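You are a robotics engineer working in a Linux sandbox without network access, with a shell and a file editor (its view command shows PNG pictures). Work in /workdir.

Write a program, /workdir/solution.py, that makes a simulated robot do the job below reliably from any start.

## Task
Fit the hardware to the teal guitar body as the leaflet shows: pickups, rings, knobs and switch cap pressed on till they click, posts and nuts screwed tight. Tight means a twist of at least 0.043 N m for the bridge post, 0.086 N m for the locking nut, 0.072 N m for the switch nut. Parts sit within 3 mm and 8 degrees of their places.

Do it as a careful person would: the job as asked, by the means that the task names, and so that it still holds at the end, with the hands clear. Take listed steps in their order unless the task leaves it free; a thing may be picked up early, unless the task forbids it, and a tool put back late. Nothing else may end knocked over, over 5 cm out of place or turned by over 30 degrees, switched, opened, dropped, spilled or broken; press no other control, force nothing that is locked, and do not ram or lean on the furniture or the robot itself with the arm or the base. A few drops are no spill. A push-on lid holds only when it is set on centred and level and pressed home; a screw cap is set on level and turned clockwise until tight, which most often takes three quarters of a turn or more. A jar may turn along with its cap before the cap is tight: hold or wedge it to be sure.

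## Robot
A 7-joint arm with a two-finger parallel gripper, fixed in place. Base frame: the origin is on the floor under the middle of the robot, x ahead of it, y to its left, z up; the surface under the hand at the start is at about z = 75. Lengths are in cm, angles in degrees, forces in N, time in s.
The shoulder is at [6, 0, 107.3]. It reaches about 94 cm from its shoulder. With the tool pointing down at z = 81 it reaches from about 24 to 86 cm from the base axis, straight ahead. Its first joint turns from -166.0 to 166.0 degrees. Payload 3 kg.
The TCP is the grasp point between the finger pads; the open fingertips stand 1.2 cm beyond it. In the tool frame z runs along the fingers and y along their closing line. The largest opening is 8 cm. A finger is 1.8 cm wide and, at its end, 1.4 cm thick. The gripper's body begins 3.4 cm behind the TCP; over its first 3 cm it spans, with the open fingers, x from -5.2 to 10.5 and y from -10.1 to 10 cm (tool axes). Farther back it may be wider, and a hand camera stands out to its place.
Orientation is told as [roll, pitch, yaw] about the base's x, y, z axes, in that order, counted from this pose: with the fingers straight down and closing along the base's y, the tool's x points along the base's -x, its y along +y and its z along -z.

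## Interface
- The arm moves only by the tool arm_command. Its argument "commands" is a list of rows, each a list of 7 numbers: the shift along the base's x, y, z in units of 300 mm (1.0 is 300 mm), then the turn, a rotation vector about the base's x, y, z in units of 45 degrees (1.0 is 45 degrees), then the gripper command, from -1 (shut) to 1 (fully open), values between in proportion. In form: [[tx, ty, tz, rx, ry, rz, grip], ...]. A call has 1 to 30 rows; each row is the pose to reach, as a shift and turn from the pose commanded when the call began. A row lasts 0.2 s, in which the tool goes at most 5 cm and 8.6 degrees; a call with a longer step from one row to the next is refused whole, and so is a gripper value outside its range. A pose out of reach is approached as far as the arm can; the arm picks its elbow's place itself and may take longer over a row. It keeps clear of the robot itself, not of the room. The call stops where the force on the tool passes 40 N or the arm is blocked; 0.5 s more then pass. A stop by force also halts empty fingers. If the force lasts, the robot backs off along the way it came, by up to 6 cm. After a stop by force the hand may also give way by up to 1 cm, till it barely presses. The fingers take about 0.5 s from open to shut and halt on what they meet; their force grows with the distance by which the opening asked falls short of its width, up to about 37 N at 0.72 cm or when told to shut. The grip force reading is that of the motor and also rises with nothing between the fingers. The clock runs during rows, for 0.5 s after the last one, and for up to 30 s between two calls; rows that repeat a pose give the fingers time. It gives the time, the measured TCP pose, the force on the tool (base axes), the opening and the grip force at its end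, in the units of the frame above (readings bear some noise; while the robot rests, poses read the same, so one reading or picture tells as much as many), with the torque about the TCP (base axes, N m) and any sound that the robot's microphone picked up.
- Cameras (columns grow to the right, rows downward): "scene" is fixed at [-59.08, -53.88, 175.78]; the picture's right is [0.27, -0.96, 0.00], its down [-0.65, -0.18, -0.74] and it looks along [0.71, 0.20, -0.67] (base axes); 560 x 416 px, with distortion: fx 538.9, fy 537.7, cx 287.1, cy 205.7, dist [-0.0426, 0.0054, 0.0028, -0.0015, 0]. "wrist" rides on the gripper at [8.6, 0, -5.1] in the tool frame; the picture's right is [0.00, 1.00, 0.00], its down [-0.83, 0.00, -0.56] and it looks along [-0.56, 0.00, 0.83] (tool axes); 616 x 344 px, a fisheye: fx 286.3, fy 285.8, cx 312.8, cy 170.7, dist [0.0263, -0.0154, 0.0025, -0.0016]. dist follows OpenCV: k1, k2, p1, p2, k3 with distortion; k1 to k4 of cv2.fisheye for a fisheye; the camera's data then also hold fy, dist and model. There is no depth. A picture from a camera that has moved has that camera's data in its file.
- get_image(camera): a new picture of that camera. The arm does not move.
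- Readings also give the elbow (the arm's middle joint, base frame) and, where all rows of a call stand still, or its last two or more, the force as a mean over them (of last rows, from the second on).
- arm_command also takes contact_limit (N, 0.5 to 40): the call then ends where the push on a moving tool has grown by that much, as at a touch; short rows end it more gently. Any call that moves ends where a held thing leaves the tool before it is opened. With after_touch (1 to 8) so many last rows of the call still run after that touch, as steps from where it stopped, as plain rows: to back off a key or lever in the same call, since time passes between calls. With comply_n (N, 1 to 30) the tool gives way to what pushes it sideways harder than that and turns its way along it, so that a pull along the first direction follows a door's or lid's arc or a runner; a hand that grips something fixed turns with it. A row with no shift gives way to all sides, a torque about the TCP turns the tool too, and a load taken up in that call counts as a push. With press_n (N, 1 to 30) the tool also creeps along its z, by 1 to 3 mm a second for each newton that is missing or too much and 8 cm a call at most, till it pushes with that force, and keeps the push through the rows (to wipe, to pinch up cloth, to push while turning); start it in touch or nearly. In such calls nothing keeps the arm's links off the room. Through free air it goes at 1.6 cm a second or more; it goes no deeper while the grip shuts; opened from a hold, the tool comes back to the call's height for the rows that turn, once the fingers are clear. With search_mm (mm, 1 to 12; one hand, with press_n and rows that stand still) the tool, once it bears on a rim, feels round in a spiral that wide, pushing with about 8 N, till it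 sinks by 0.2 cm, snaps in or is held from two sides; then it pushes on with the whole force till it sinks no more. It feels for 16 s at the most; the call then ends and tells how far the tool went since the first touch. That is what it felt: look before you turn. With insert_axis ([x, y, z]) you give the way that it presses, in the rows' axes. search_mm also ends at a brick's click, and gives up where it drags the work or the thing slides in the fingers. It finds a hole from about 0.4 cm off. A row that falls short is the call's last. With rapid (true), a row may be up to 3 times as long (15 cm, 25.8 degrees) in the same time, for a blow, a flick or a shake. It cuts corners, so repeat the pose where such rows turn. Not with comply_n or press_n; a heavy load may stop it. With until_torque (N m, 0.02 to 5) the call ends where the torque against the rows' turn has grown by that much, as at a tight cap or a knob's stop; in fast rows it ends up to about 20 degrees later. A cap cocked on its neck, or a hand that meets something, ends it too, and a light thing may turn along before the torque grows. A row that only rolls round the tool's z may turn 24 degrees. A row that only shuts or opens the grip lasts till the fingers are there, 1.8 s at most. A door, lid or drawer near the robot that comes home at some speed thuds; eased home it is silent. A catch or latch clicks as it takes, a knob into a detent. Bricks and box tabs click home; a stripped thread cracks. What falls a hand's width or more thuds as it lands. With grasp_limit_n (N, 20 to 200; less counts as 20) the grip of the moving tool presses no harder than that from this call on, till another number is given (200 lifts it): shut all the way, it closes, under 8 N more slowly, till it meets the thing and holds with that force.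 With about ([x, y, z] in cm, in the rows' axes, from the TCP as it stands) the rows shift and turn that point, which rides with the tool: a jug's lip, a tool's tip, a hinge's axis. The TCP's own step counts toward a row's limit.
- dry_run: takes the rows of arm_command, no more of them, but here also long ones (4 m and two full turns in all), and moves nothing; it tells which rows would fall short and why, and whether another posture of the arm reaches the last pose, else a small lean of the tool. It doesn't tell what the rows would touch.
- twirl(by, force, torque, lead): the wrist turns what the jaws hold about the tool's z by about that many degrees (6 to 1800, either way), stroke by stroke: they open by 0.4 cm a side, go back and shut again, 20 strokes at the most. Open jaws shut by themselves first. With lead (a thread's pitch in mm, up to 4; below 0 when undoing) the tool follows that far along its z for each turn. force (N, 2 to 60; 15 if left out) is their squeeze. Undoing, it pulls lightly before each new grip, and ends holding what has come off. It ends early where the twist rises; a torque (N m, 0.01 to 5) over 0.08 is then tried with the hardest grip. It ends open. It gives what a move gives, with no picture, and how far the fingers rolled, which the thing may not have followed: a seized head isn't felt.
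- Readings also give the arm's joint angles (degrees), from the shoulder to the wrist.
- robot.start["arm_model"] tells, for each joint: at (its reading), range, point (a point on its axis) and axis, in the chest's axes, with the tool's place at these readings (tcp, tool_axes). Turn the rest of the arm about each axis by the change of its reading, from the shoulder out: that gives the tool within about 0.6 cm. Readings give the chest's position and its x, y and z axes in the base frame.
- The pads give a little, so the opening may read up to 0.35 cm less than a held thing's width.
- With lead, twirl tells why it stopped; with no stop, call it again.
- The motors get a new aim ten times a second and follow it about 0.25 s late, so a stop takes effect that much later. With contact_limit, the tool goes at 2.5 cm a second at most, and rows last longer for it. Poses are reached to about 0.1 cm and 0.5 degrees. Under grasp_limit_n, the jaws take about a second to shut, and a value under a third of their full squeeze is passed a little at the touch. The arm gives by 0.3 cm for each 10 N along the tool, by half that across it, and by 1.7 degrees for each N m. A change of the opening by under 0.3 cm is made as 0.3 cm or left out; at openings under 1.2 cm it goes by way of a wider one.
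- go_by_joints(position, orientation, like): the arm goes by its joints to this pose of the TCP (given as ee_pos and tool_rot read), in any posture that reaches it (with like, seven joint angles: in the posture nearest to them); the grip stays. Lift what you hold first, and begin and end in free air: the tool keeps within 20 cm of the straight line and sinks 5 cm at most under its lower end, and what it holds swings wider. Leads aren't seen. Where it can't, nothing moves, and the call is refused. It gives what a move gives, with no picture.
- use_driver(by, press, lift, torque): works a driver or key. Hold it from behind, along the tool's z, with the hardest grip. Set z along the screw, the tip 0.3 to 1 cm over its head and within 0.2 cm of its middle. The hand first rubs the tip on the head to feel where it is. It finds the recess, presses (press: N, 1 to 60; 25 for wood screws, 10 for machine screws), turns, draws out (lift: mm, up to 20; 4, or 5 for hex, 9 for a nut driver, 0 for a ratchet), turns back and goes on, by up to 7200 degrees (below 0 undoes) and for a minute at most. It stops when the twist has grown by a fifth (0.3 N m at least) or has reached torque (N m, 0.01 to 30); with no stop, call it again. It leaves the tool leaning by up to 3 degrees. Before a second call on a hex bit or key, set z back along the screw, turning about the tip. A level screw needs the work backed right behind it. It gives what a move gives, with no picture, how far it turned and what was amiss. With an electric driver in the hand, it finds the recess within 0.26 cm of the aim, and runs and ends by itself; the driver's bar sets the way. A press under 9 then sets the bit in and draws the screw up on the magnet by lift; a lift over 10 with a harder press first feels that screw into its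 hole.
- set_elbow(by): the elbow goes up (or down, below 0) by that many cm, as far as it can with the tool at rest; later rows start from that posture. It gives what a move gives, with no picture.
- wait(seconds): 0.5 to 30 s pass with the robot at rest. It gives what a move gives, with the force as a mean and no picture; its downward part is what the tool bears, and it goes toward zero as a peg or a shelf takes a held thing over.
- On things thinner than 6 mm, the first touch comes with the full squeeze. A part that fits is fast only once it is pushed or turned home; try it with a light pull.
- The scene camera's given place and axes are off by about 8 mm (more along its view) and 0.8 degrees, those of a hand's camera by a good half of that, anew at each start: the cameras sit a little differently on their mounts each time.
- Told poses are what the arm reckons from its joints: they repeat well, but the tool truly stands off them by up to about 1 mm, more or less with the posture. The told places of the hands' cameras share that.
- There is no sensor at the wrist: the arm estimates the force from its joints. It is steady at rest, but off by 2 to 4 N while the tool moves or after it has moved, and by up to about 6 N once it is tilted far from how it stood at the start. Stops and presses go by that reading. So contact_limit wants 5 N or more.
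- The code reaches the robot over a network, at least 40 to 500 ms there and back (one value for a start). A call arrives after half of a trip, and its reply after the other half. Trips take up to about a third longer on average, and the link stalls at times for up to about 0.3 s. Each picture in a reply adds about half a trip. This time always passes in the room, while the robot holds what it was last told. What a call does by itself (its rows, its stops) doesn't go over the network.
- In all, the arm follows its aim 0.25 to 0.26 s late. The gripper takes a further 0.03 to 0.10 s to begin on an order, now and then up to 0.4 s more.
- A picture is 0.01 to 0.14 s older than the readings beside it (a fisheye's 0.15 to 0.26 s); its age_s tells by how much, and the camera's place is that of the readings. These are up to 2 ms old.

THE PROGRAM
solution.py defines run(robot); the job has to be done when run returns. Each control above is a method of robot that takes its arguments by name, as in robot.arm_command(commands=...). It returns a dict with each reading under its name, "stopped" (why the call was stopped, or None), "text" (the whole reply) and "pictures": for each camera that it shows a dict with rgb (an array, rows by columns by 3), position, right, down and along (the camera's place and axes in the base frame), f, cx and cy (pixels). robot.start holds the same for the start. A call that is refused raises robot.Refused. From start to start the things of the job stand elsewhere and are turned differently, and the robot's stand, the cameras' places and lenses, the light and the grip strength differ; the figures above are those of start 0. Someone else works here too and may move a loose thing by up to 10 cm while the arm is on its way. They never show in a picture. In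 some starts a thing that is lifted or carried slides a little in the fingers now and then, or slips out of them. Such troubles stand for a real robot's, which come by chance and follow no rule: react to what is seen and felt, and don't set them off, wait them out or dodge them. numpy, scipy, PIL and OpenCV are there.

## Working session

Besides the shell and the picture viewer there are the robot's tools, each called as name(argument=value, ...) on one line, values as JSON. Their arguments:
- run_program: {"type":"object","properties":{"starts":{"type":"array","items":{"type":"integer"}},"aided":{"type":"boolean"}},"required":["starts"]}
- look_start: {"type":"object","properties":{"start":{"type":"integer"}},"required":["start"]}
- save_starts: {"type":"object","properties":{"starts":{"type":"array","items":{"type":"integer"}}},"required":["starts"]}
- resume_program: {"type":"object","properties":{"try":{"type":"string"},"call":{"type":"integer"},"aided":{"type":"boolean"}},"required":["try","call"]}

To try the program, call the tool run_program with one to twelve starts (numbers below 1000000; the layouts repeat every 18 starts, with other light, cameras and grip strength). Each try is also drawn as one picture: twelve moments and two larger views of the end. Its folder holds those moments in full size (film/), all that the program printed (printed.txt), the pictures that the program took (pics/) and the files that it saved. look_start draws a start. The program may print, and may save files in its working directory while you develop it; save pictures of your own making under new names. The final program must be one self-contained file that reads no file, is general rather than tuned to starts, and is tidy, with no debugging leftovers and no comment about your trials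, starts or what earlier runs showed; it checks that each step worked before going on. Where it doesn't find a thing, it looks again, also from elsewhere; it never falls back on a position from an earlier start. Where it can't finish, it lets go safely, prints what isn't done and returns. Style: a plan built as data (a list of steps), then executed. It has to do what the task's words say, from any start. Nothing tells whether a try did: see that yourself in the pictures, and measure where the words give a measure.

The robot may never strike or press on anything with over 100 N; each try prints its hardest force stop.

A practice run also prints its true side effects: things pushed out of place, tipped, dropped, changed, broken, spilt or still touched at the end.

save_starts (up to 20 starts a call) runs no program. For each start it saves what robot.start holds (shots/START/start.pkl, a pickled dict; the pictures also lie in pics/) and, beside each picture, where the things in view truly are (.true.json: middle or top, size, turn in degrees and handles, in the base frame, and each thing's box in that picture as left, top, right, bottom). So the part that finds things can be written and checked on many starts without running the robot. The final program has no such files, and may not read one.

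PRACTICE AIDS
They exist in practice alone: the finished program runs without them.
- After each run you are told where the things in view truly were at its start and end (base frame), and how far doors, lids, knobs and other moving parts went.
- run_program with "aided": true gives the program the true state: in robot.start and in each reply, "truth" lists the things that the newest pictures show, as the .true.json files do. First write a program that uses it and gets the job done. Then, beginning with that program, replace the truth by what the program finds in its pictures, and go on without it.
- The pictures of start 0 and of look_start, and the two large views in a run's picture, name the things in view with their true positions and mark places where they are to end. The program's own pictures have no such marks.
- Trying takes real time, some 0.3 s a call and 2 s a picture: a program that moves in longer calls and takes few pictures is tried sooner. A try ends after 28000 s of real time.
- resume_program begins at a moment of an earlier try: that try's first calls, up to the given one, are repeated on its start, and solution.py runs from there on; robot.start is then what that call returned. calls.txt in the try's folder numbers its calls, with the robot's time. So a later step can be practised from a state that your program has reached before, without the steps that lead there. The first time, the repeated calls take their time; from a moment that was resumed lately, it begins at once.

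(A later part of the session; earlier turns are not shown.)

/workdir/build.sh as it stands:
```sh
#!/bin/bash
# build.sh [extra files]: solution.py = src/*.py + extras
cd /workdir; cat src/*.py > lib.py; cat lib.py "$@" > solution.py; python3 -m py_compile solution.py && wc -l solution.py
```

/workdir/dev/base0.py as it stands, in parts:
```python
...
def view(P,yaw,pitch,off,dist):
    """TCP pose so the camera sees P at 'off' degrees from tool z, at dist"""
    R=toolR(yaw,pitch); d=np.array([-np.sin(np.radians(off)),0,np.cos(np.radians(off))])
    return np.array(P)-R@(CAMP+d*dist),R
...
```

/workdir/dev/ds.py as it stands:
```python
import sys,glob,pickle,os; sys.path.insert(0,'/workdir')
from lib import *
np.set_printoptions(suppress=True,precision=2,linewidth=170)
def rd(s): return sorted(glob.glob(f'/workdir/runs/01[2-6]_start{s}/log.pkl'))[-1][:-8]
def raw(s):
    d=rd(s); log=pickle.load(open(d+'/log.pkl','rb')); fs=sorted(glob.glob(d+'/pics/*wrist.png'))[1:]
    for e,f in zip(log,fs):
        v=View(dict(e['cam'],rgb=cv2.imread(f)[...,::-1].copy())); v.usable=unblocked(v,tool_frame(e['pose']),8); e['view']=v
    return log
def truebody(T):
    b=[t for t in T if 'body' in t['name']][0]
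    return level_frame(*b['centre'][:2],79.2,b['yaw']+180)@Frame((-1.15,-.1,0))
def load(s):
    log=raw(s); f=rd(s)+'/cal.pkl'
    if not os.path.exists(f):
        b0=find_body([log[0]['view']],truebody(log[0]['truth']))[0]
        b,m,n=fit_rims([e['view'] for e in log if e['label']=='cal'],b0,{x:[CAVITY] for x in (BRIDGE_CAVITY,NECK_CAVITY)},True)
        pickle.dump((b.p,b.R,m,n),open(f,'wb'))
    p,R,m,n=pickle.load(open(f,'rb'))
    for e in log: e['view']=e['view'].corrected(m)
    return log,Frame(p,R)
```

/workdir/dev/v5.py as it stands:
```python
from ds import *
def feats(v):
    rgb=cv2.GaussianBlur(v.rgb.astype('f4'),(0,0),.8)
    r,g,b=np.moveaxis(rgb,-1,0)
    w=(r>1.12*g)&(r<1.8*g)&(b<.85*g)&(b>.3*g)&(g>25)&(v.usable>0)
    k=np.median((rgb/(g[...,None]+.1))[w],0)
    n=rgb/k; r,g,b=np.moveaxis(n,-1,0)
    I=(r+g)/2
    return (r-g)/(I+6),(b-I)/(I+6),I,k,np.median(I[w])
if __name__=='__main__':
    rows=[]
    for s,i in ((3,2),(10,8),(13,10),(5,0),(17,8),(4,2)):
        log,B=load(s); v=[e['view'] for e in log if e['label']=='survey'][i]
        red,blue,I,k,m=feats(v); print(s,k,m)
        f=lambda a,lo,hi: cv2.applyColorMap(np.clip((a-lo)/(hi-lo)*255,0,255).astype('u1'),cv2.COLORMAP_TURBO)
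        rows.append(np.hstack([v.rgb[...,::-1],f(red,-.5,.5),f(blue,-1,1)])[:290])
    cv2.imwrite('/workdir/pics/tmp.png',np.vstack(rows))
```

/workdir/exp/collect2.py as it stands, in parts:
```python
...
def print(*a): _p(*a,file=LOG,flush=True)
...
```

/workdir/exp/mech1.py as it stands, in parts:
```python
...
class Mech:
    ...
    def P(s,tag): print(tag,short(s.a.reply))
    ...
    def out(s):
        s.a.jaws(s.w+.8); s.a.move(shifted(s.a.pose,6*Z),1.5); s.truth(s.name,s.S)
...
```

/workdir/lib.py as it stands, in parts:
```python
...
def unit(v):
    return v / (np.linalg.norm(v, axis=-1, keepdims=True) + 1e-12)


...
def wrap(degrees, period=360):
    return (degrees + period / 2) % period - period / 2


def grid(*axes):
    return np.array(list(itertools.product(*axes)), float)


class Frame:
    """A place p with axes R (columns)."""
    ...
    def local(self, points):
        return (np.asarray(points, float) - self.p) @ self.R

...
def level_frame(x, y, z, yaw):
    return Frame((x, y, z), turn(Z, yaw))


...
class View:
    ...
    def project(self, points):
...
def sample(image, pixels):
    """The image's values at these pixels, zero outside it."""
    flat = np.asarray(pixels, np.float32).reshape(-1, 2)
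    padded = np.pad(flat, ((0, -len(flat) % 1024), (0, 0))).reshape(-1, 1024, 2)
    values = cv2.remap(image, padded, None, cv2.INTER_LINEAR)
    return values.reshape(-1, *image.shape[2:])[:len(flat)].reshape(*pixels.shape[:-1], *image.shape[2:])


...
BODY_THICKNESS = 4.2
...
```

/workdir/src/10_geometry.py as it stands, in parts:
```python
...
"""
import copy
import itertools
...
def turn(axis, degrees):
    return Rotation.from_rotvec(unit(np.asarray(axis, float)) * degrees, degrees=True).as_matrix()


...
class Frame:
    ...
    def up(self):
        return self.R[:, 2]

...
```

View /workdir/pics/tmp.png

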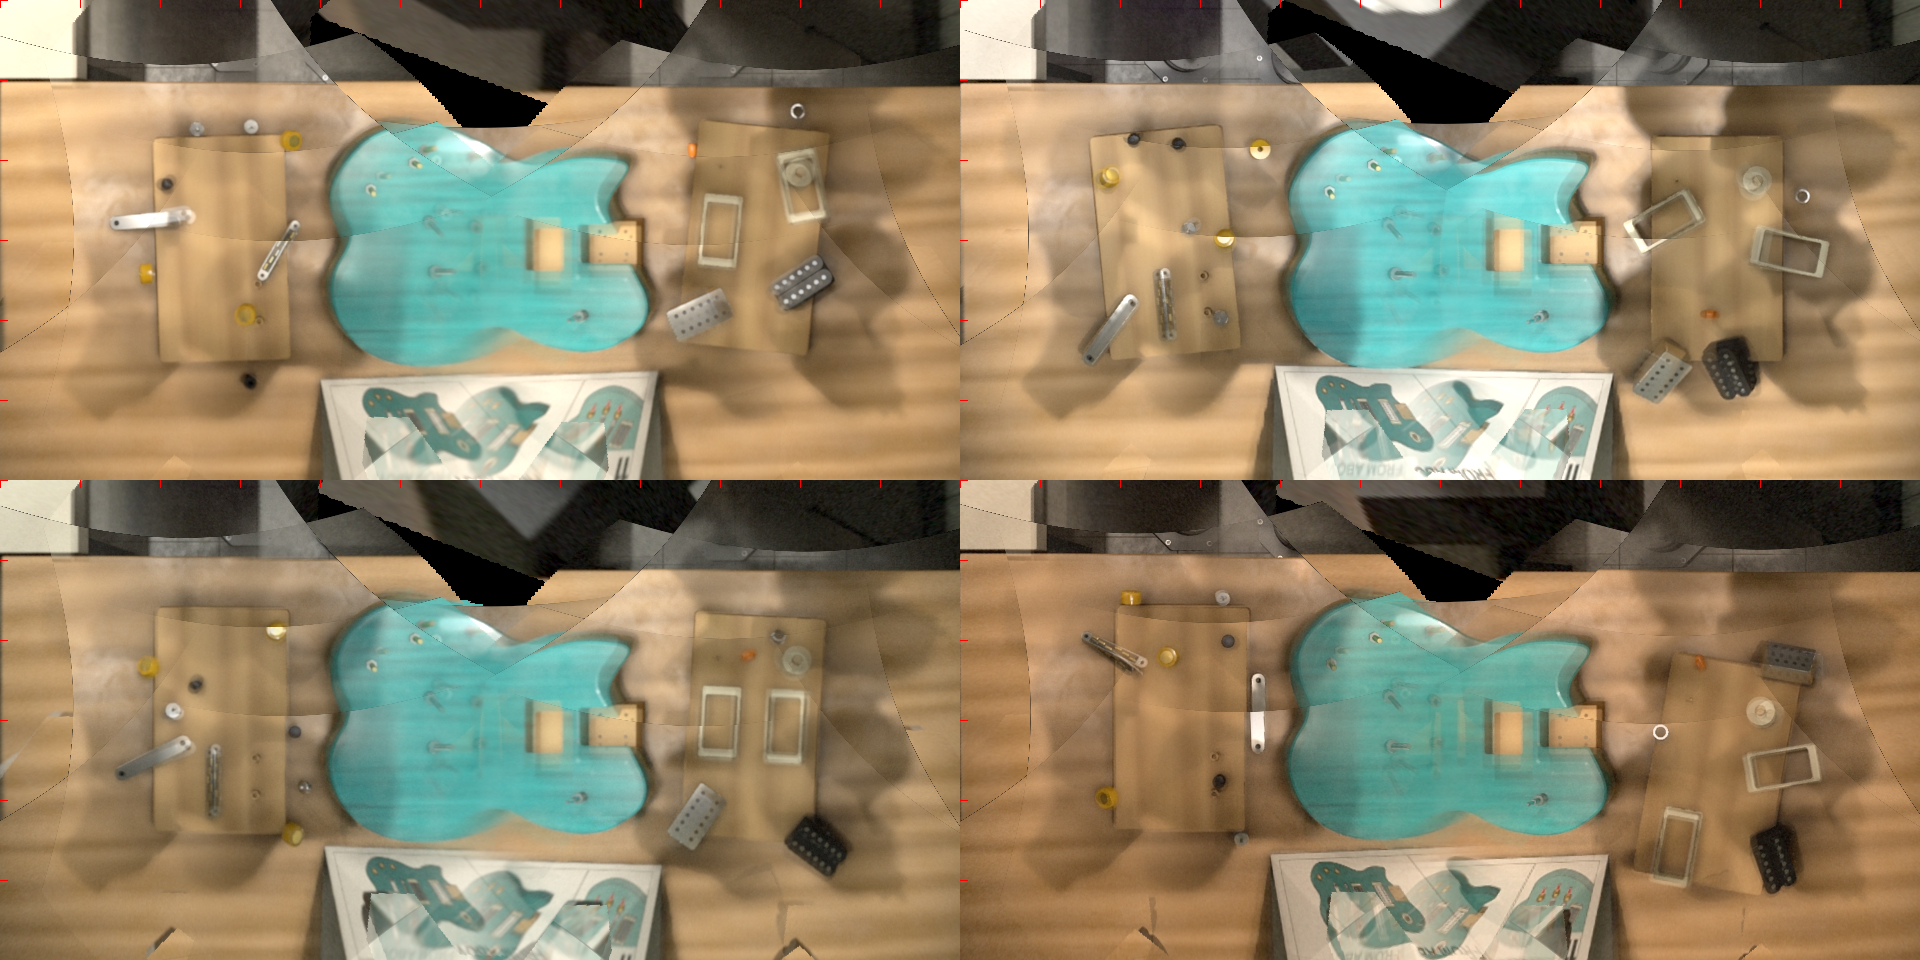

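```bash
cd /workdir && cat > src/55_bench.py <<'E'


# ---------------------------------------------------------------- the racks, the leaflet and the table's edge

RACK = np.array([16.4, 28.0])
RACK_HEIGHT = 1.1
LEAFLET = np.array([42.0, 30.0])
LEAFLET_LEAN = 30.0
CORNERS = np.array([(-1, -1), (1, -1), (1, 1), (-1, 1)]) / 2


def from_above(view, frame, xs, ys):
    """The picture laid out on a level plane: its colours, and where they are known."""
    points = frame(np.stack(np.broadcast_arrays(xs[None], ys[:, None], 0), -1))
    pixels = view.project(points)
    steep = unit(view.frame.p - points)[..., 2] > 0.45
    return sample(view.rgb, pixels).astype(np.float32), sample(view.usable, pixels) * steep > 0.99


def find_lines(views, frame, reach, lines, strength, cell=0.12):
    """The frame near this one in which the pictures show these edges best, and how plainly they do.

    An edge is (the axis that it crosses, its middle, its length). strength(before, after, axis) rates a step of colour.
    """
    xs, ys = (np.arange(-half, half, cell) for half in np.add(reach[:2], 3) + np.abs([
        middle + side * length / 2 * np.eye(2)[1 - axis] for axis, middle, length in lines for side in (1, -1)]).max(0))
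    layers = [from_above(view, frame, xs, ys) for view in views]
    layers = [np.dstack([np.log(rgb + 10), known]).astype(np.float32) for rgb, known in layers]
    centre = np.array([len(xs), len(ys)]) / 2
    shifts = [np.arange(-half, half + 0.01, cell) for half in reach[:2]]

    def best_shift(yaw):
        warp = cv2.getRotationMatrix2D(centre, yaw, 1)
        turned = [cv2.warpAffine(layer, warp, (len(xs), len(ys))) for layer in layers]
        total = 0
        for axis in {line[0] for line in lines}:
            rated = 0
            for layer in turned:
                smooth = cv2.blur(layer, (1, 17) if axis == 0 else (17, 1))
                before, after = (np.roll(smooth, step, 1 - axis) for step in (1, -1))
                rated += strength(before[..., :3], after[..., :3]) * (before[..., 3] * after[..., 3] > 0.99)
            for _, middle, length in (line for line in lines if line[0] == axis):
                summed = cv2.blur(rated, (1, int(length / cell))[::1 - 2 * axis]) * length
                places = np.stack(np.meshgrid(*shifts), -1) + middle - (xs[0], ys[0])
                total += sample(summed, places / cell)
        row, column = np.unravel_index(total.argmax(), total.shape)
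        found = frame @ level_frame(0, 0, 0, yaw) @ Frame((shifts[0][column], shifts[1][row], 0))
        return total.max() / sum(line[2] for line in lines), yaw, found

    _, yaw, _ = max(best_shift(yaw) for yaw in np.arange(-reach[2], reach[2] + 0.1))
    plainness, _, found = max(best_shift(yaw + change) for change in np.arange(-0.6, 0.7, 0.3))
    return found, plainness


def find_rack(views, body, side):
    """The frame of the top of the rack at the tail (side -1) or at the neck (side 1)."""
    lines = [(axis, sign * RACK / 2 * np.eye(2)[axis], RACK[1 - axis]) for axis in (0, 1) for sign in (1, -1)]
    near = body @ Frame((33.5 * side, -1, RACK_HEIGHT - BODY_THICKNESS))
    return find_lines(views, near, (8, 9, 16), lines,
                      lambda before, after: np.minimum(np.linalg.norm(after - before, axis=-1), 0.25))
E
sed -i 's/strength(before, after, axis) rates/strength(before, after) rates/' src/55_bench.py
./build.sh; cat > dev/v8.py <<'E'
from ds import *
import time
rows=[]
for s in range(18):
    log,B=load(s); vs=[e['view'] for e in log if e['label']=='survey']
    for side,V in ((1,vs[:6]),(-1,vs[6:])):
        t=time.time(); F,p=find_rack(V,B,side)
        T=[t for e in log for t in e['truth'] if t['name']==('pickup rack' if side>0 else 'hardware rack')]
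        pl=[t for e in log for t in e['truth'] if t['name']=='switch plate']
        print(s,side,len(V),B.local(F.p).round(2),round(wrap(F.yaw-B.yaw),1),round(p,2),round(time.time()-t,1),[F.local(t['centre']).round(2) for t in T[:1]],F.local(pl[0]['centre']).round(2) if side>0 else '')
        xs=np.arange(-10,10,.1); ys=np.arange(-16,16,.1); acc=0;W=0
        for v in V:
            c,k=from_above(v,F,xs,ys); acc=acc+c*k[...,None]; W=W+k
        im=(255*np.clip(acc/(W[...,None]+1e-9)/150,0,1)**.8).astype('u1').copy()
        for c in CORNERS: cv2.drawMarker(im,tuple(int(x) for x in np.rint((c*RACK+(10,16))*10)),(255,0,0),cv2.MARKER_CROSS,7)
        rows.append(im)
cv2.imwrite('/workdir/pics/tmp.png',np.vstack([np.hstack(rows[i:i+9]) for i in range(0,36,9)])[...,::-1])
E
cd dev; python3 v8.py
```

```text
587 solution.py
0 1 6 [34.62 -1.12 -3.1 ] 0.0 0.88 2.7 [] [4.53 8.69 1.09]
0 -1 6 [-34.37  -0.36  -3.1 ] 5.6 0.85 2.6 [] 
1 1 6 [35.6  -1.24 -3.1 ] 3.3 0.87 2.6 [] [4.4  8.58 1.1 ]
1 -1 6 [-34.87   0.23  -3.1 ] -1.3 0.83 2.5 [] 
2 1 6 [34.62 -1.35 -3.1 ] 0.7 0.88 2.6 [] [4.55 8.48 1.06]
2 -1 6 [-32.38  -0.64  -3.1 ] 0.0 0.94 2.4 [] 
3 1 6 [34.31  0.96 -3.1 ] 9.3 0.78 2.3 [] [4.48 8.38 1.09]
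3 -1 6 [-32.38  -1.23  -3.1 ] 0.3 0.88 2.4 [] 
4 1 6 [34.17  0.38 -3.1 ] -6.0 0.69 2.3 [] [4.44 8.33 1.16]
4 -1 6 [-32.26  -0.96  -3.1 ] 2.0 0.82 2.3 [] 
5 1 6 [34.38 -0.75 -3.1 ] 0.6 0.81 2.5 [] [4.44 8.48 1.07]
5 -1 6 [-32.38  -1.12  -3.1 ] 0.0 0.89 2.5 [] 
6 1 6 [35.13 -2.66 -3.1 ] -3.3 0.64 2.7 [] [4.4  8.72 1.02]
6 -1 6 [-32.83  -2.6   -3.1 ] -3.3 0.69 2.6 [] 
7 1 6 [32.78 -0.45 -3.1 ] 3.7 0.79 3.1 [] [4.54 8.65 1.11]
7 -1 6 [-32.07  -3.67  -3.1 ] -1.0 0.81 3.1 [] 
8 1 6 [36.15  2.37 -3.1 ] 11.7 0.64 2.9 [] [4.25 8.29 1.  ]
8 -1 6 [-32.38  -1.59  -3.1 ] 0.4 0.78 2.7 [] 
9 1 6 [34.11 -1.52 -3.1 ] -3.7 0.85 2.8 [] [4.53 8.57 1.1 ]
9 -1 6 [-32.38  -1.    -3.1 ] 0.0 0.89 2.8 [array([-0.02,  0.09, -0.1 ])] 
10 1 6 [34.68 -6.48 -3.1 ] -11.0 0.68 2.9 [] [4.63 8.32 1.12]
10 -1 6 [-32.48   0.3   -3.1 ] -1.0 0.72 2.9 [] 
11 1 6 [39.4  -0.43 -3.1 ] 9.0 0.81 2.8 [] [4.48 8.59 1.07]
11 -1 6 [-32.38  -1.    -3.1 ] 0.0 0.86 2.8 [] 
12 1 6 [34.26 -1.03 -3.1 ] -2.6 0.59 3.0 [] [4.64 8.54 1.1 ]
12 -1 6 [-32.48   0.06  -3.1 ] -1.0 0.64 2.9 [] 
13 1 6 [35.37 -2.8  -3.1 ] -7.0 0.82 3.0 [] [4.54 8.53 1.15]
13 -1 6 [-32.38  -1.24  -3.1 ] 0.0 0.92 2.7 [] 
14 1 6 [34.62 -1.   -3.1 ] 0.0 0.88 2.9 [] [4.58 8.63 1.07]
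14 -1 6 [-34.02   0.1   -3.1 ] -2.0 0.91 2.9 [] 
15 1 6 [32.72 -0.38 -3.1 ] -1.6 0.65 2.8 [] [4.32 8.59 1.05]
15 -1 6 [-32.7   -1.51  -3.1 ] -10.0 0.74 2.7 [array([-0.09,  0.13, -0.15])] 
16 1 6 [33.69  0.57 -3.1 ] 3.4 0.68 2.7 [] [4.52 8.55 1.16]
16 -1 6 [-32.36  -1.94  -3.1 ] 1.0 0.69 2.6 [] 
17 1 6 [34.13 -1.62 -3.1 ] -1.4 0.87 2.7 [] [4.7  8.55 1.2 ]
17 -1 6 [-32.03  -2.2   -3.1 ] 5.0 0.81 2.5 [] 
```

View /workdir/pics/tmp.png

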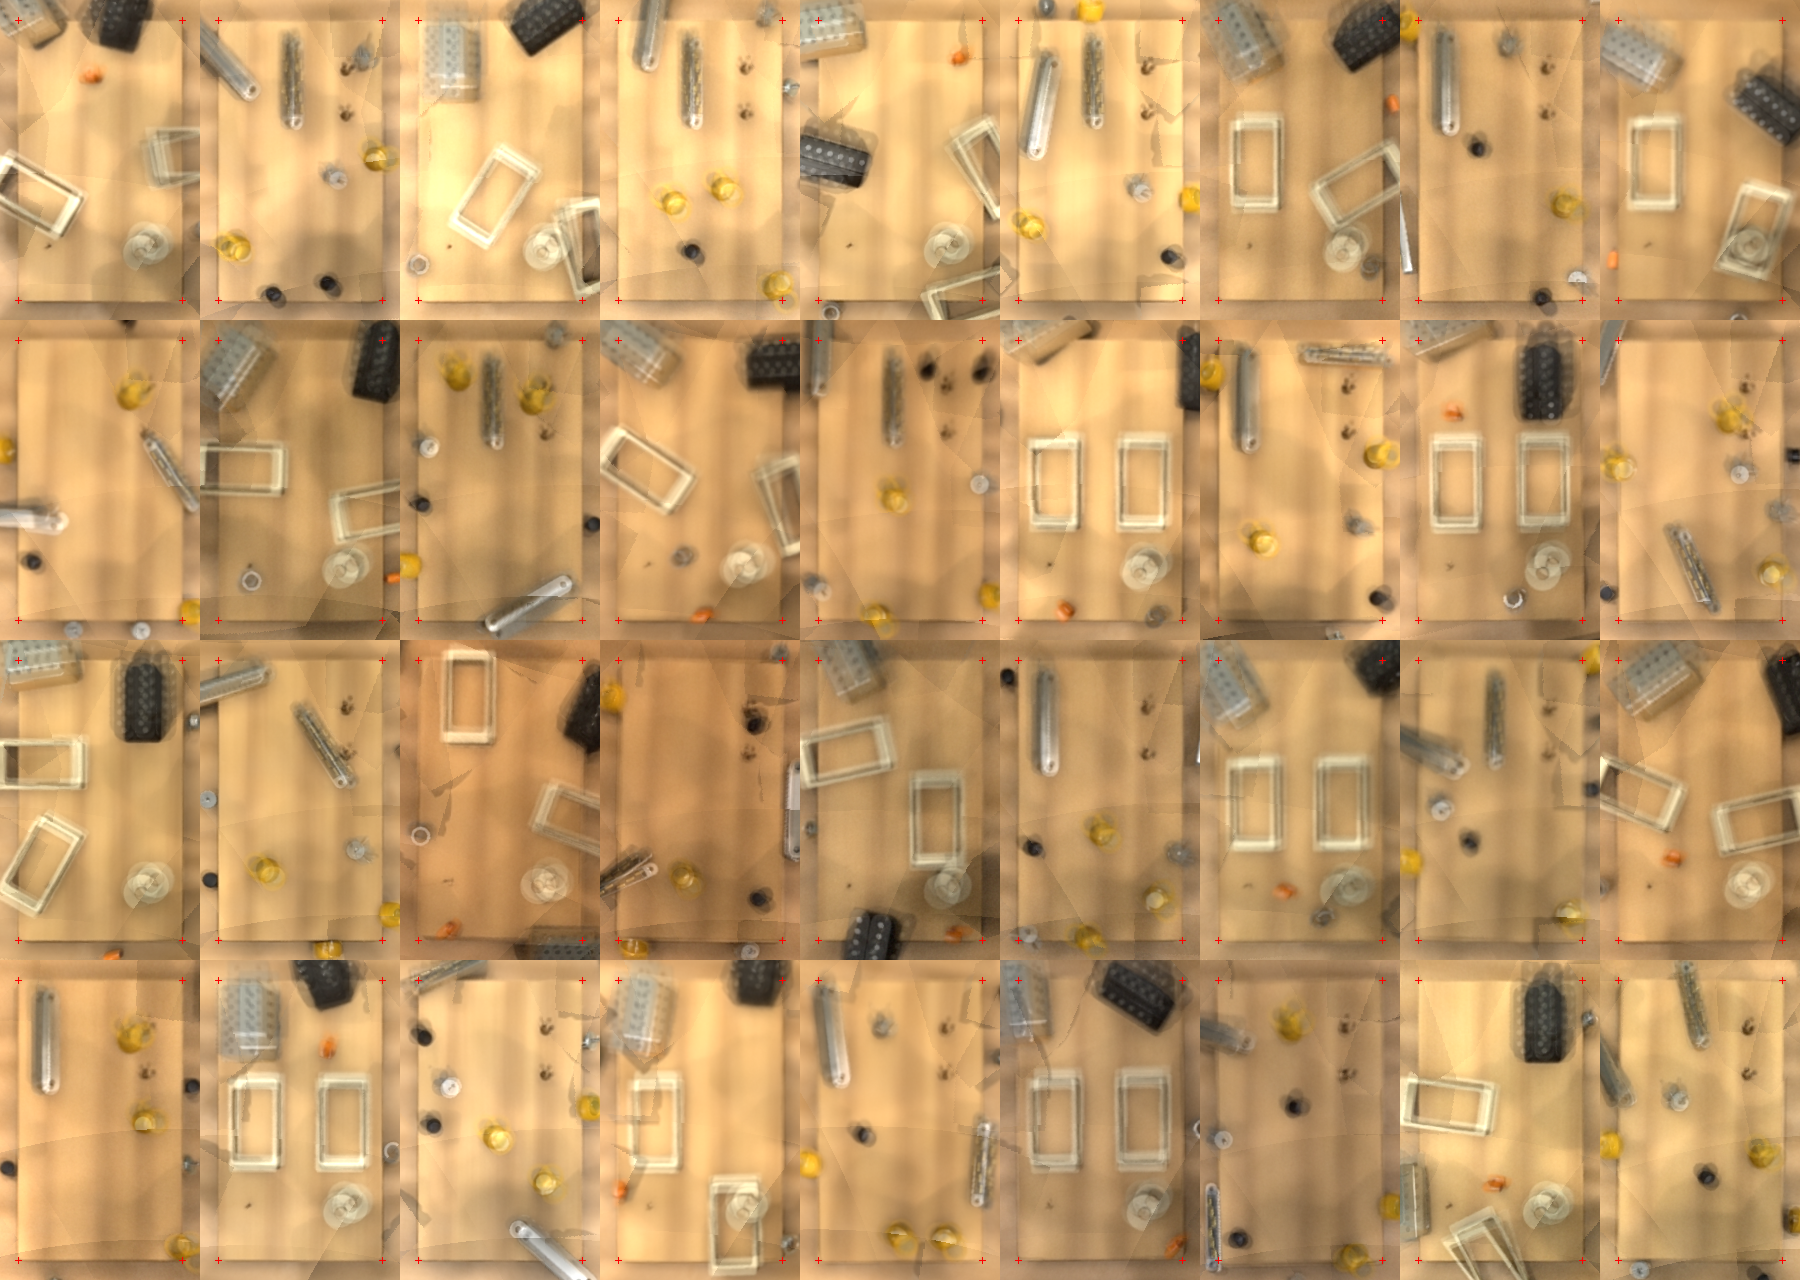

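```bash
cd /workdir && cat > src/40_shapes.py <<'E'


# ---------------------------------------------------------------- the shapes of the parts

AIR, CHROME, MIRROR, BLACK, CREAM, GOLD, BRASS, ORANGE, INLAY, HOLE, PIP = range(11)


def bar(material, width, length, corner, low, high, x=0.0, y=0.0):
    return material, width, length, corner, low, high, x, y


def disc(material, diameter, low, high, x=0.0, y=0.0):
    return bar(material, diameter, diameter, diameter / 2, low, high, x, y)


def spread_directions(count):
    z = 1 - (2 * np.arange(count) + 1) / count
    angle = np.arange(count) * np.pi * (3 - np.sqrt(5))
    return np.c_[np.sqrt(1 - z * z) * np.cos(angle), np.sqrt(1 - z * z) * np.sin(angle), z]


SIGHT_LINES = spread_directions(200)


class Shape:
    """A part built of upright bars and discs, each overwriting the earlier ones. Its origin is its middle, z is up.

    rests holds the directions of the part that can point up when it lies on a level top.
    """
    VOXEL = 0.05

    def __init__(self, name, size, rests, pieces):
        self.name, self.size, self.rests, self.pieces = name, np.array(size), unit(np.array(rests, float)), pieces
        self.round = size[0] == size[1]
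        self.radius = np.linalg.norm(size) / 2
        self.pitch = 0.1 + 0.04 * self.radius

    def material(self, x, y, z):
        found = np.zeros(np.broadcast(x, y, z).shape, np.int8)
        z = z + self.size[2] / 2
        for material, width, length, corner, low, high, at_x, at_y in self.pieces:
            beyond = np.hypot(np.maximum(np.abs(x - at_x) - width / 2 + corner, 0),
                              np.maximum(np.abs(y - at_y) - length / 2 + corner, 0))
            found[(beyond <= corner + 1e-6) & (z >= low) & (z <= high)] = material
        return found

    @functools.cache
    def skin(self, coarseness=1):
        """Spots of the surface: places, normals, materials, and the area that each shows along each sight line."""
        axes = [np.arange(-size / 2 - self.VOXEL / 2, size / 2 + self.VOXEL, self.VOXEL) for size in self.size]
        voxels = self.material(*np.ix_(*axes))
        faces = []
        for axis, sign in itertools.product(range(3), (1, -1)):
            index = np.nonzero((voxels != AIR) & (np.roll(voxels, -sign, axis) == AIR))
            normals = np.tile(sign * np.eye(3)[axis], (len(index[0]), 1))
            places = np.stack([values[i] for values, i in zip(axes, index)], -1) + normals * self.VOXEL / 2
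            faces.append(np.c_[places, normals, voxels[index]])
        faces = np.vstack(faces)
        outward = (faces[:, :2] * faces[:, 3:5]).sum(1) >= 0
        keys = np.c_[np.floor(faces[:, :3] / (self.pitch * coarseness) + 1e-3), faces[:, 5:], outward]
        _, group, counts = np.unique(keys, axis=0, return_inverse=True, return_counts=True)
        sums = np.stack([np.bincount(group.ravel(), column) for column in faces.T], -1)
        places, normals = sums[:, :3] / counts[:, None], unit(sums[:, 3:6])
        shown = np.maximum(SIGHT_LINES @ normals.T, 0) * 0 + np.linalg.norm(sums[:, 3:6], axis=1) * self.VOXEL ** 2
        for step in (0.15, 0.3, 0.5, 0.75, 1.0):
            ahead = places + 0.05 * normals + step * SIGHT_LINES[:, None]
            index = np.clip(np.rint((ahead + self.size / 2) / self.VOXEL + 0.5).astype(int), 0, np.array(voxels.shape) - 1)
            shown *= (voxels[tuple(np.moveaxis(index, -1, 0))] == AIR) | (SIGHT_LINES @ normals.T < 0.1)
        return (*(a.astype(np.float32) for a in (places, normals, shown)), np.rint(sums[:, 6] / counts).astype(int))

    @property
    def points(self):
        return self.skin()[0]


ENDS, SIDES = [Z, -Z], [X, -X]
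POLES = [(x, y) for x in (-0.95, 0.95) for y in np.arange(-2.5, 2.6)]
POST = Shape("bridge post", (1.8, 1.8, 2.0), [Z, turn(Y, 37) @ Z, turn(Y, 125) @ Z], [
    disc(CHROME, 0.5, 0, 0.5), disc(CHROME, 1.8, 0.5, 1.0), disc(CHROME, 0.4, 1.0, 2.0)])
TAILPIECE = Shape("tailpiece", (1.8, 10.0, 1.1), ENDS + SIDES, [
    bar(CHROME, 1.8, 10, 0.9, 0, 1.05), bar(CHROME, 1.7, 9.9, 0.85, 1.05, 1.1),
    *(disc(HOLE, 0.6, 0, 1.1, 0, y) for y in (-4.1, 4.1))])
LOCKING_NUT = Shape("locking nut", (1.6, 1.6, 1.2), ENDS + [X], [
    disc(BLACK, 1.6, 0, 1.1), disc(BLACK, 1.4, 1.1, 1.2), disc(HOLE, 0.65, 0, 0.1)])
BRIDGE = Shape("bridge", (1.3, 8.7, 1.3), ENDS + SIDES, [
    bar(CHROME, 1.3, 8.7, 0.65, 0, 0.9), bar(CHROME, 1.2, 8.6, 0.6, 0.9, 1.0), bar(BLACK, 0.85, 6.2, 0, 0.9, 1.0),
    *(disc(HOLE, 0.45, 0.9, 1.0, 0, y) for y in (-3.7, 3.7)),
    *(bar(BRASS, 0.3, 0.85, 0, 1.0, 1.3, 0.2 * (i % 3 - 1), 1.04 * (i - 2.5)) for i in range(6))])
CHROME_PICKUP = Shape("chrome pickup", (3.8, 7.0, 2.2), ENDS + SIDES + [Y, -Y], [
    bar(CHROME, 3.8, 7, 0.3, 0, 2.15), bar(CHROME, 3.7, 6.9, 0.3, 2.15, 2.2),
    *(disc(HOLE, 0.5, 2.1, 2.2, *pole) for pole in POLES)])
BLACK_PICKUP = Shape("black pickup", (3.8, 7.0, 2.2), ENDS + SIDES + [Y, -Y], [
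    bar(BLACK, 3.8, 7, 0.3, 0, 1.0), *(bar(BLACK, 1.9, 6.9, 0.95, 1.0, 2.2, x) for x in (-0.95, 0.95)),
    *(disc(PIP, 0.5, 2.1, 2.2, *pole) for pole in POLES)])
RING = Shape("pickup ring", (4.6, 9.0, 0.7), [Z], [bar(CREAM, 4.6, 9, 0.2, 0, 0.7), bar(AIR, 3.9, 7.1, 0.3, 0, 0.7)])
PLATE = Shape("switch plate", (3.4, 3.4, 0.2), [Z], [disc(CREAM, 3.4, 0, 0.2), disc(AIR, 1.3, 0, 0.2)])
SWITCH_NUT = Shape("switch nut", (1.8, 1.8, 0.7), [Z, X], [disc(CHROME, 1.8, 0, 0.7), disc(AIR, 1.3, 0, 0.7)])
CAP = Shape("switch cap", (1.1, 1.1, 1.6), [Z, turn(Y, 90) @ Z], [
    *(disc(ORANGE, np.interp(z, (0, 0.7, 1.25, 1.45, 1.55), (0.8, 1.08, 1.1, 0.95, 0.7)), z, z + 0.05)
      for z in np.arange(0, 1.6, 0.05)), disc(HOLE, 0.4, 0, 0.1)])
KNOB = Shape("knob", (2.5, 2.5, 1.4), ENDS + [X], [
    disc(GOLD, 2.5, 0, 1.2), disc(GOLD, 2.3, 1.2, 1.4), disc(INLAY, 1.6, 1.3, 1.4), disc(HOLE, 0.6, 0, 0.1)])
E
sed -i 's/^import copy$/import copy\nimport functools/' src/10_geometry.py
sed -i 's/shown = np.maximum(SIGHT_LINES @ normals.T, 0) \* 0 + np.linalg.norm(sums\[:, 3:6\], axis=1) \* self.VOXEL \*\* 2/shown = np.tile(np.linalg.norm(sums[:, 3:6], axis=1) * self.VOXEL ** 2, (len(SIGHT_LINES), 1))/' src/40_shapes.py
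./build.sh; cat > dev/v9.py <<'E'
from ds import *
import time
SH={s.name:s for s in (POST,TAILPIECE,LOCKING_NUT,BRIDGE,CHROME_PICKUP,BLACK_PICKUP,RING,PLATE,SWITCH_NUT,CAP,KNOB)}; SH['control knob']=KNOB
for s in set(SH.values()):
    t=time.time(); print(s.name,len(s.skin()[0]),len(s.skin(2)[0]),round(time.time()-t,2),end='; ')
from v5 import feats
D={}
for s in range(18):
    log,B=load(s)
    for e in log:
        if e['label'] not in SH: continue
        v=e['view']; L=[t for t in e['truth'] if t['name']==e['label'] and np.linalg.norm(t['centre']-e['P'])<.3]
        if not L: continue
        t=L[0]; S=SH[e['label']]
        if t['tilt']>1 and S is not CAP: continue
        red,blue,I,k,m=feats(v); F=level_frame(*t['centre'],t['yaw']); P,N,sh,M=S.skin()
        px=v.project(F(P)); f=sample(np.dstack([red,blue,I]).astype('f4'),px)
        a=np.arange(0,6.28,.1); ring=F(np.c_[np.cos(a),np.sin(a),0*a]*(S.radius+.8)); g=sample(np.dstack([red,blue,I]).astype('f4'),v.project(ring)); bg=np.median(g,0)
        D.setdefault('wood',[]).append(np.c_[g,g[:,2]/bg[2],g[:,2]/m])
        if S is CAP: sel=np.zeros(len(P),bool); f=sample(np.dstack([red,blue,I]).astype('f4'),v.project(F(np.random.randn(30,3)*.12))); D.setdefault('cap',[]).append(np.c_[f,f[:,2]/bg[2],f[:,2]/m]); continue
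        tw=unit(F.local(v.frame.p))
        for mat in set(M):
            for nm,sel in (('top',(N[:,2]>.9)&(P[:,2]>P[:,2].max()-(1.1 if S is POST else .35))),('side',(abs(N[:,2])<.1)&(N@tw>.3)&(abs(P[:,2])<.25*S.size[2])&((N*P).sum(1)>0))):
                sel=sel&(M==mat)
                if sel.any(): D.setdefault(f'{S.name} {mat} {nm}',[]).append(np.c_[f[sel],f[sel,2]/bg[2],f[sel,2]/m])
print()
for k in sorted(D):
    q=np.percentile(np.vstack(D[k]),[5,25,50,75,95],axis=0); print('%-24s'%k,' | '.join(' '.join('%5.2f'%x if j!=2 else '%3d'%x for x in q[:,j]) for j in range(4)))
E
cd dev; python3 v9.py
```

```text
690 solution.py
pickup ring 1072 296 0.13; bridge 1034 344 0.1; switch plate 672 240 0.05; switch nut 552 208 0.04; locking nut 596 148 0.04; black pickup 2052 584 0.23; switch cap 552 152 0.04; chrome pickup 1816 552 0.2; tailpiece 728 232 0.09; bridge post 484 132 0.03; knob 884 232 0.06; 
black pickup 10 top      -0.26 -0.24 -0.22 -0.18 -0.10 |  0.12  0.34  0.47  0.55  0.63 |   4  16  28  41  70 |  0.12  0.33  0.55  0.77  1.20
black pickup 3 side      -0.16 -0.06 -0.00  0.04  0.12 | -0.22 -0.09  0.01  0.12  0.43 |   2   4   7  15  35 |  0.04  0.09  0.16  0.31  0.64
black pickup 3 top       -0.23 -0.19 -0.13 -0.07  0.03 | -0.10  0.10  0.22  0.40  0.58 |   3   5   9  20  50 |  0.07  0.12  0.20  0.37  0.80
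bridge 1 side            -0.25 -0.14 -0.01  0.06  0.14 | -0.39 -0.24 -0.03  0.35  0.72 |  15  22  33  52 116 |  0.34  0.47  0.67  0.98  1.94
bridge 1 top             -0.25 -0.21 -0.16 -0.10 -0.01 | -0.09  0.15  0.33  0.50  0.68 |  12  24  35  50  81 |  0.27  0.50  0.69  0.94  1.55
bridge 3 top             -0.22 -0.16 -0.11 -0.07  0.00 | -0.29 -0.13  0.08  0.33  0.55 |   4  11  19  31  51 |  0.09  0.22  0.39  0.61  1.03
bridge 6 top             -0.16 -0.11 -0.09 -0.06  0.01 | -0.34 -0.22 -0.11  0.00  0.28 |  10  22  32  43  65 |  0.23  0.44  0.63  0.84  1.27
bridge 9 top             -0.24 -0.21 -0.16 -0.09  0.01 | -0.07  0.15  0.36  0.51  0.62 |   1   7  16  31  48 |  0.04  0.14  0.32  0.59  1.01
bridge post 1 side       -0.24 -0.17 -0.01  0.06  0.17 | -0.39 -0.23 -0.02  0.36  0.61 |   8  17  25  37  58 |  0.27  0.53  0.71  0.96  1.52
bridge post 1 top        -0.26 -0.23 -0.19 -0.12  0.01 | -0.08  0.26  0.42  0.53  0.65 |  14  23  31  40  55 |  0.48  0.67  0.84  1.06  1.67
cap                       0.30  0.44  0.47  0.50  0.55 | -0.82 -0.75 -0.69 -0.61 -0.24 |  22  31  38  66 108 |  0.87  1.13  1.33  1.73  2.57
chrome pickup 1 side      0.01  0.04  0.06  0.12  0.24 | -0.52 -0.39 -0.24 -0.12 -0.04 |  11  19  34  53  80 |  0.24  0.48  0.72  1.19  1.66
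chrome pickup 1 top      -0.26 -0.24 -0.22 -0.18 -0.03 |  0.01  0.33  0.43  0.53  0.68 |  16  26  37  54  87 |  0.43  0.62  0.84  1.19  1.84
chrome pickup 9 top      -0.26 -0.24 -0.21 -0.17 -0.11 |  0.10  0.29  0.41  0.52  0.67 |   5  14  23  35  59 |  0.15  0.33  0.53  0.79  1.35
knob 5 side               0.08  0.12  0.15  0.19  0.24 | -0.82 -0.77 -0.72 -0.63 -0.40 |  15  22  31  42  63 |  0.47  0.62  0.78  0.95  1.30
knob 5 top               -0.00  0.05  0.08  0.10  0.16 | -0.81 -0.75 -0.68 -0.53 -0.24 |  23  31  40  55  85 |  0.66  0.86  1.03  1.23  1.79
knob 8 top               -0.12 -0.09 -0.04  0.02  0.08 | -0.72 -0.53 -0.39 -0.28 -0.13 |  18  26  35  48  74 |  0.53  0.71  0.87  1.13  1.65
locking nut 3 side       -0.03  0.05  0.11  0.17  0.27 | -0.41 -0.29 -0.18 -0.07  0.07 |   1   2   5  11  28 |  0.04  0.08  0.15  0.30  0.72
locking nut 3 top        -0.17 -0.08 -0.02  0.05  0.14 | -0.26 -0.09  0.06  0.21  0.48 |   1   2   4  11  36 |  0.04  0.08  0.14  0.31  0.91
pickup ring 4 side       -0.19 -0.14 -0.07 -0.01  0.09 | -0.32 -0.11  0.08  0.22  0.38 |  12  24  44  77 118 |  0.19  0.41  0.77  1.47  2.60
pickup ring 4 top        -0.21 -0.20 -0.19 -0.16 -0.07 |  0.03  0.22  0.30  0.36  0.42 |  29  44  60  99 159 |  0.53  0.83  1.13  1.73  3.06
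switch nut 1 side        -0.05  0.01  0.04  0.08  0.16 | -0.40 -0.28 -0.16 -0.05  0.10 |   9  18  30  53  78 |  0.40  0.61  0.83  1.22  1.87
switch nut 1 top         -0.25 -0.20 -0.15 -0.06  0.07 | -0.19  0.09  0.31  0.43  0.60 |  10  21  30  42  58 |  0.39  0.61  0.80  1.10  1.85
switch plate 4 top       -0.20 -0.19 -0.18 -0.16 -0.05 | -0.01  0.22  0.27  0.35  0.39 |  30  45  57 106 159 |  0.80  1.13  1.51  2.31  4.02
tailpiece 1 side         -0.07  0.02  0.06  0.10  0.18 | -0.43 -0.32 -0.22 -0.11  0.16 |   9  17  26  39  62 |  0.23  0.36  0.49  0.70  1.10
tailpiece 1 top          -0.26 -0.24 -0.22 -0.18 -0.08 |  0.15  0.39  0.50  0.60  0.69 |  18  30  42  55  87 |  0.37  0.59  0.78  1.00  1.68
tailpiece 9 top          -0.24 -0.19 -0.09 -0.02  0.11 | -0.16  0.02  0.17  0.42  0.61 |   0   2   8  21  48 |  0.01  0.05  0.16  0.42  1.00
wood                     -0.04 -0.01  0.02  0.05  0.11 | -0.35 -0.23 -0.09 -0.00  0.13 |  15  27  41  64 106 |  0.41  0.74  1.00  1.37  2.40
```

```bash
cd /workdir && python3 - <<'E'
import re
p='src/40_shapes.py'; s=open(p).read()
s=s.replace("AIR, CHROME, MIRROR, BLACK, CREAM, GOLD, BRASS, ORANGE, INLAY, HOLE, PIP = range(11)","AIR, CHROME, CREAM, MIRROR, BLACK, GOLD, ORANGE, INLAY, HOLE, PIP = range(10)").replace("bar(BRASS","bar(PIP")
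open(p,'w').write(s)
p='src/55_bench.py'; s=open(p).read()
s=s[:s.index("def find_rack")]+'''def colour_step(before, after):
    return np.minimum(np.linalg.norm(after - before, axis=-1) / 0.25, 1)


def end_of_wood(before, after):
    warmth = np.array([before[..., 0] - before[..., 2], after[..., 0] - after[..., 2]])
    return np.minimum(np.abs(warmth[0] - warmth[1]) / 0.35, 1) * (warmth.min(0) > -0.2)


def find_rack(views, body, side):
    """The top of the rack at the tail (side -1) or at the neck (side 1)."""
    lines = [(axis, sign * RACK / 2 * np.eye(2)[axis], RACK[1 - axis]) for axis in (0, 1) for sign in (1, -1)]
    near = body @ Frame((33.5 * side, -1, RACK_HEIGHT - BODY_THICKNESS))
    return find_lines(views, near, (9, 9, 16), lines, colour_step, 0.12)


def find_table_edge(views, body):
    near = body @ Frame((0, 20, -BODY_THICKNESS))
    return find_lines(views, near, (0, 6, 6), [(1, (0, 0), 96)], end_of_wood, 0.25)


def find_leaflet(views, body):
    """The middle of the leaflet's lower edge, with y up the sheet."""
    near = body @ Frame((2, -17, -BODY_THICKNESS))
    foot, plainness = find_lines(views, near, (0, 4, 6), [(1, (0, 0), 44)], end_of_wood, 0.25)
    sheet = foot @ Frame(R=turn(Z, 180) @ turn(X, 90 - LEAFLET_LEAN))
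    sides = [(0, (side * LEAFLET[0] / 2, 4), 7) for side in (1, -1)]
    return find_lines(views, sheet, (9, 0, 0), sides, end_of_wood, 0.25)[0], plainness
'''
s=s.replace("lines, strength, cell=0.12)","lines, strength, cell)")
open(p,'w').write(s)
E
./build.sh; cat > dev/v10.py <<'E'
from ds import *
import time
rows=[]; out={}
for s in range(18):
    log,B=load(s); vs=[e['view'] for e in log if e['label']=='survey']; top=[log[0]['view']]
    t=time.time(); E,p=find_table_edge(vs+top,B); L,q=find_leaflet(vs+top,B)
    T=[t for e in log for t in e['truth'] if 'leaf' in t['name']]
    print(s,B.local(E.p).round(2),round(wrap(E.yaw-B.yaw),1),round(p,2),'leaf',B.local(L.p).round(2),round(wrap(L.yaw-B.yaw-180),1),round(q,2),round(time.time()-t,1),[L.local(t['centre']).round(2) for t in T[:1]])
    R=[find_rack(V,B,side)[0] for side,V in ((-1,vs[6:]),(1,vs[:6]))]
    out[s]=[(f.p,f.R) for f in (E,L,*R)]
    if s%2==0:
        v=[e['view'] for e in log if e['label']=='leaflet'][0]; im=v.rgb.copy()
        for F,P in ((L,grid(np.arange(-21,21.1,1),[0],[0])),(L,grid([-21,21],np.arange(30),[0]))):
            for u in v.project(F(P)): cv2.circle(im,tuple(int(x) for x in np.rint(u)),1,(255,0,0),-1)
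        rows.append(im)
pickle.dump(out,open('bench.pkl','wb'))
cv2.imwrite('/workdir/pics/tmp.png',np.vstack([np.hstack(rows[i:i+3]) for i in range(0,9,3)])[...,::-1])
E
cd dev; python3 v10.py
```

```text
712 solution.py
0 [-0.   19.75 -4.2 ] -0.3 1.79 leaf [  0.26 -16.71  -4.2 ] -1.3 2.06 0.4 []
1 [ 0.   19.75 -4.2 ] 0.3 2.02 leaf [  3.5  -17.49  -4.2 ] 0.3 3.21 0.4 []
2 [-0.   19.75 -4.2 ] -0.3 1.83 leaf [ -1.5  -17.08  -4.2 ] 1.3 2.93 0.4 []
3 [ 0.   19.75 -4.2 ] 0.6 1.78 leaf [ -2.26 -17.96  -4.2 ] -0.6 2.5 0.4 []
4 [-0.   19.75 -4.2 ] -0.4 1.68 leaf [  1.02 -17.53  -4.2 ] 2.0 2.54 0.3 []
5 [ 0.   19.75 -4.2 ] 0.3 1.59 leaf [  2.24 -17.75  -4.2 ] -1.0 2.89 0.4 []
6 [-0.   19.75 -4.2 ] -0.3 1.67 leaf [  1.75 -16.99  -4.2 ] -2.3 1.77 0.4 []
7 [ 0.   19.75 -4.2 ] 0.0 1.79 leaf [  1.25 -16.5   -4.2 ] -0.0 2.14 0.4 []
8 [ 0.01 19.5  -4.2 ] 1.0 1.26 leaf [  8.   -16.75  -4.2 ] -0.0 1.68 0.3 []
9 [-0.   19.75 -4.2 ] 0.0 1.73 leaf [ -0.75 -18.    -4.2 ] -0.0 3.04 0.4 [array([-0.31, 16.14, -1.35])]
10 [-0.01 19.75 -4.2 ] -1.7 1.2 leaf [  0.23 -16.58  -4.2 ] 2.6 1.64 0.4 []
11 [-0.   19.75 -4.2 ] 0.0 1.71 leaf [  6.  -18.   -4.2] -0.0 2.66 0.4 []
12 [-0.01 19.75 -4.2 ] -1.3 1.33 leaf [  1.72 -17.99  -4.2 ] -1.7 1.4 0.3 []
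13 [ 0.01 19.5  -4.2 ] 0.7 1.54 leaf [  1.02 -17.54  -4.2 ] 2.3 2.43 0.3 []
14 [-0.   19.75 -4.2 ] -0.3 1.96 leaf [ -3.25 -16.88  -4.2 ] -1.3 2.3 0.3 []
15 [ 0.01 19.5  -4.2 ] 1.0 1.27 leaf [  1.  -17.5  -4.2] -0.0 1.88 0.3 [array([-0.23, 16.18, -1.53])]
16 [ 0.01 19.5  -4.2 ] 1.3 1.2 leaf [  0.25 -16.5   -4.2 ] -0.0 1.7 0.3 []
17 [-0.   19.75 -4.2 ] -0.4 1.76 leaf [  0.75 -16.75  -4.2 ] -0.0 1.7 0.4 []
```

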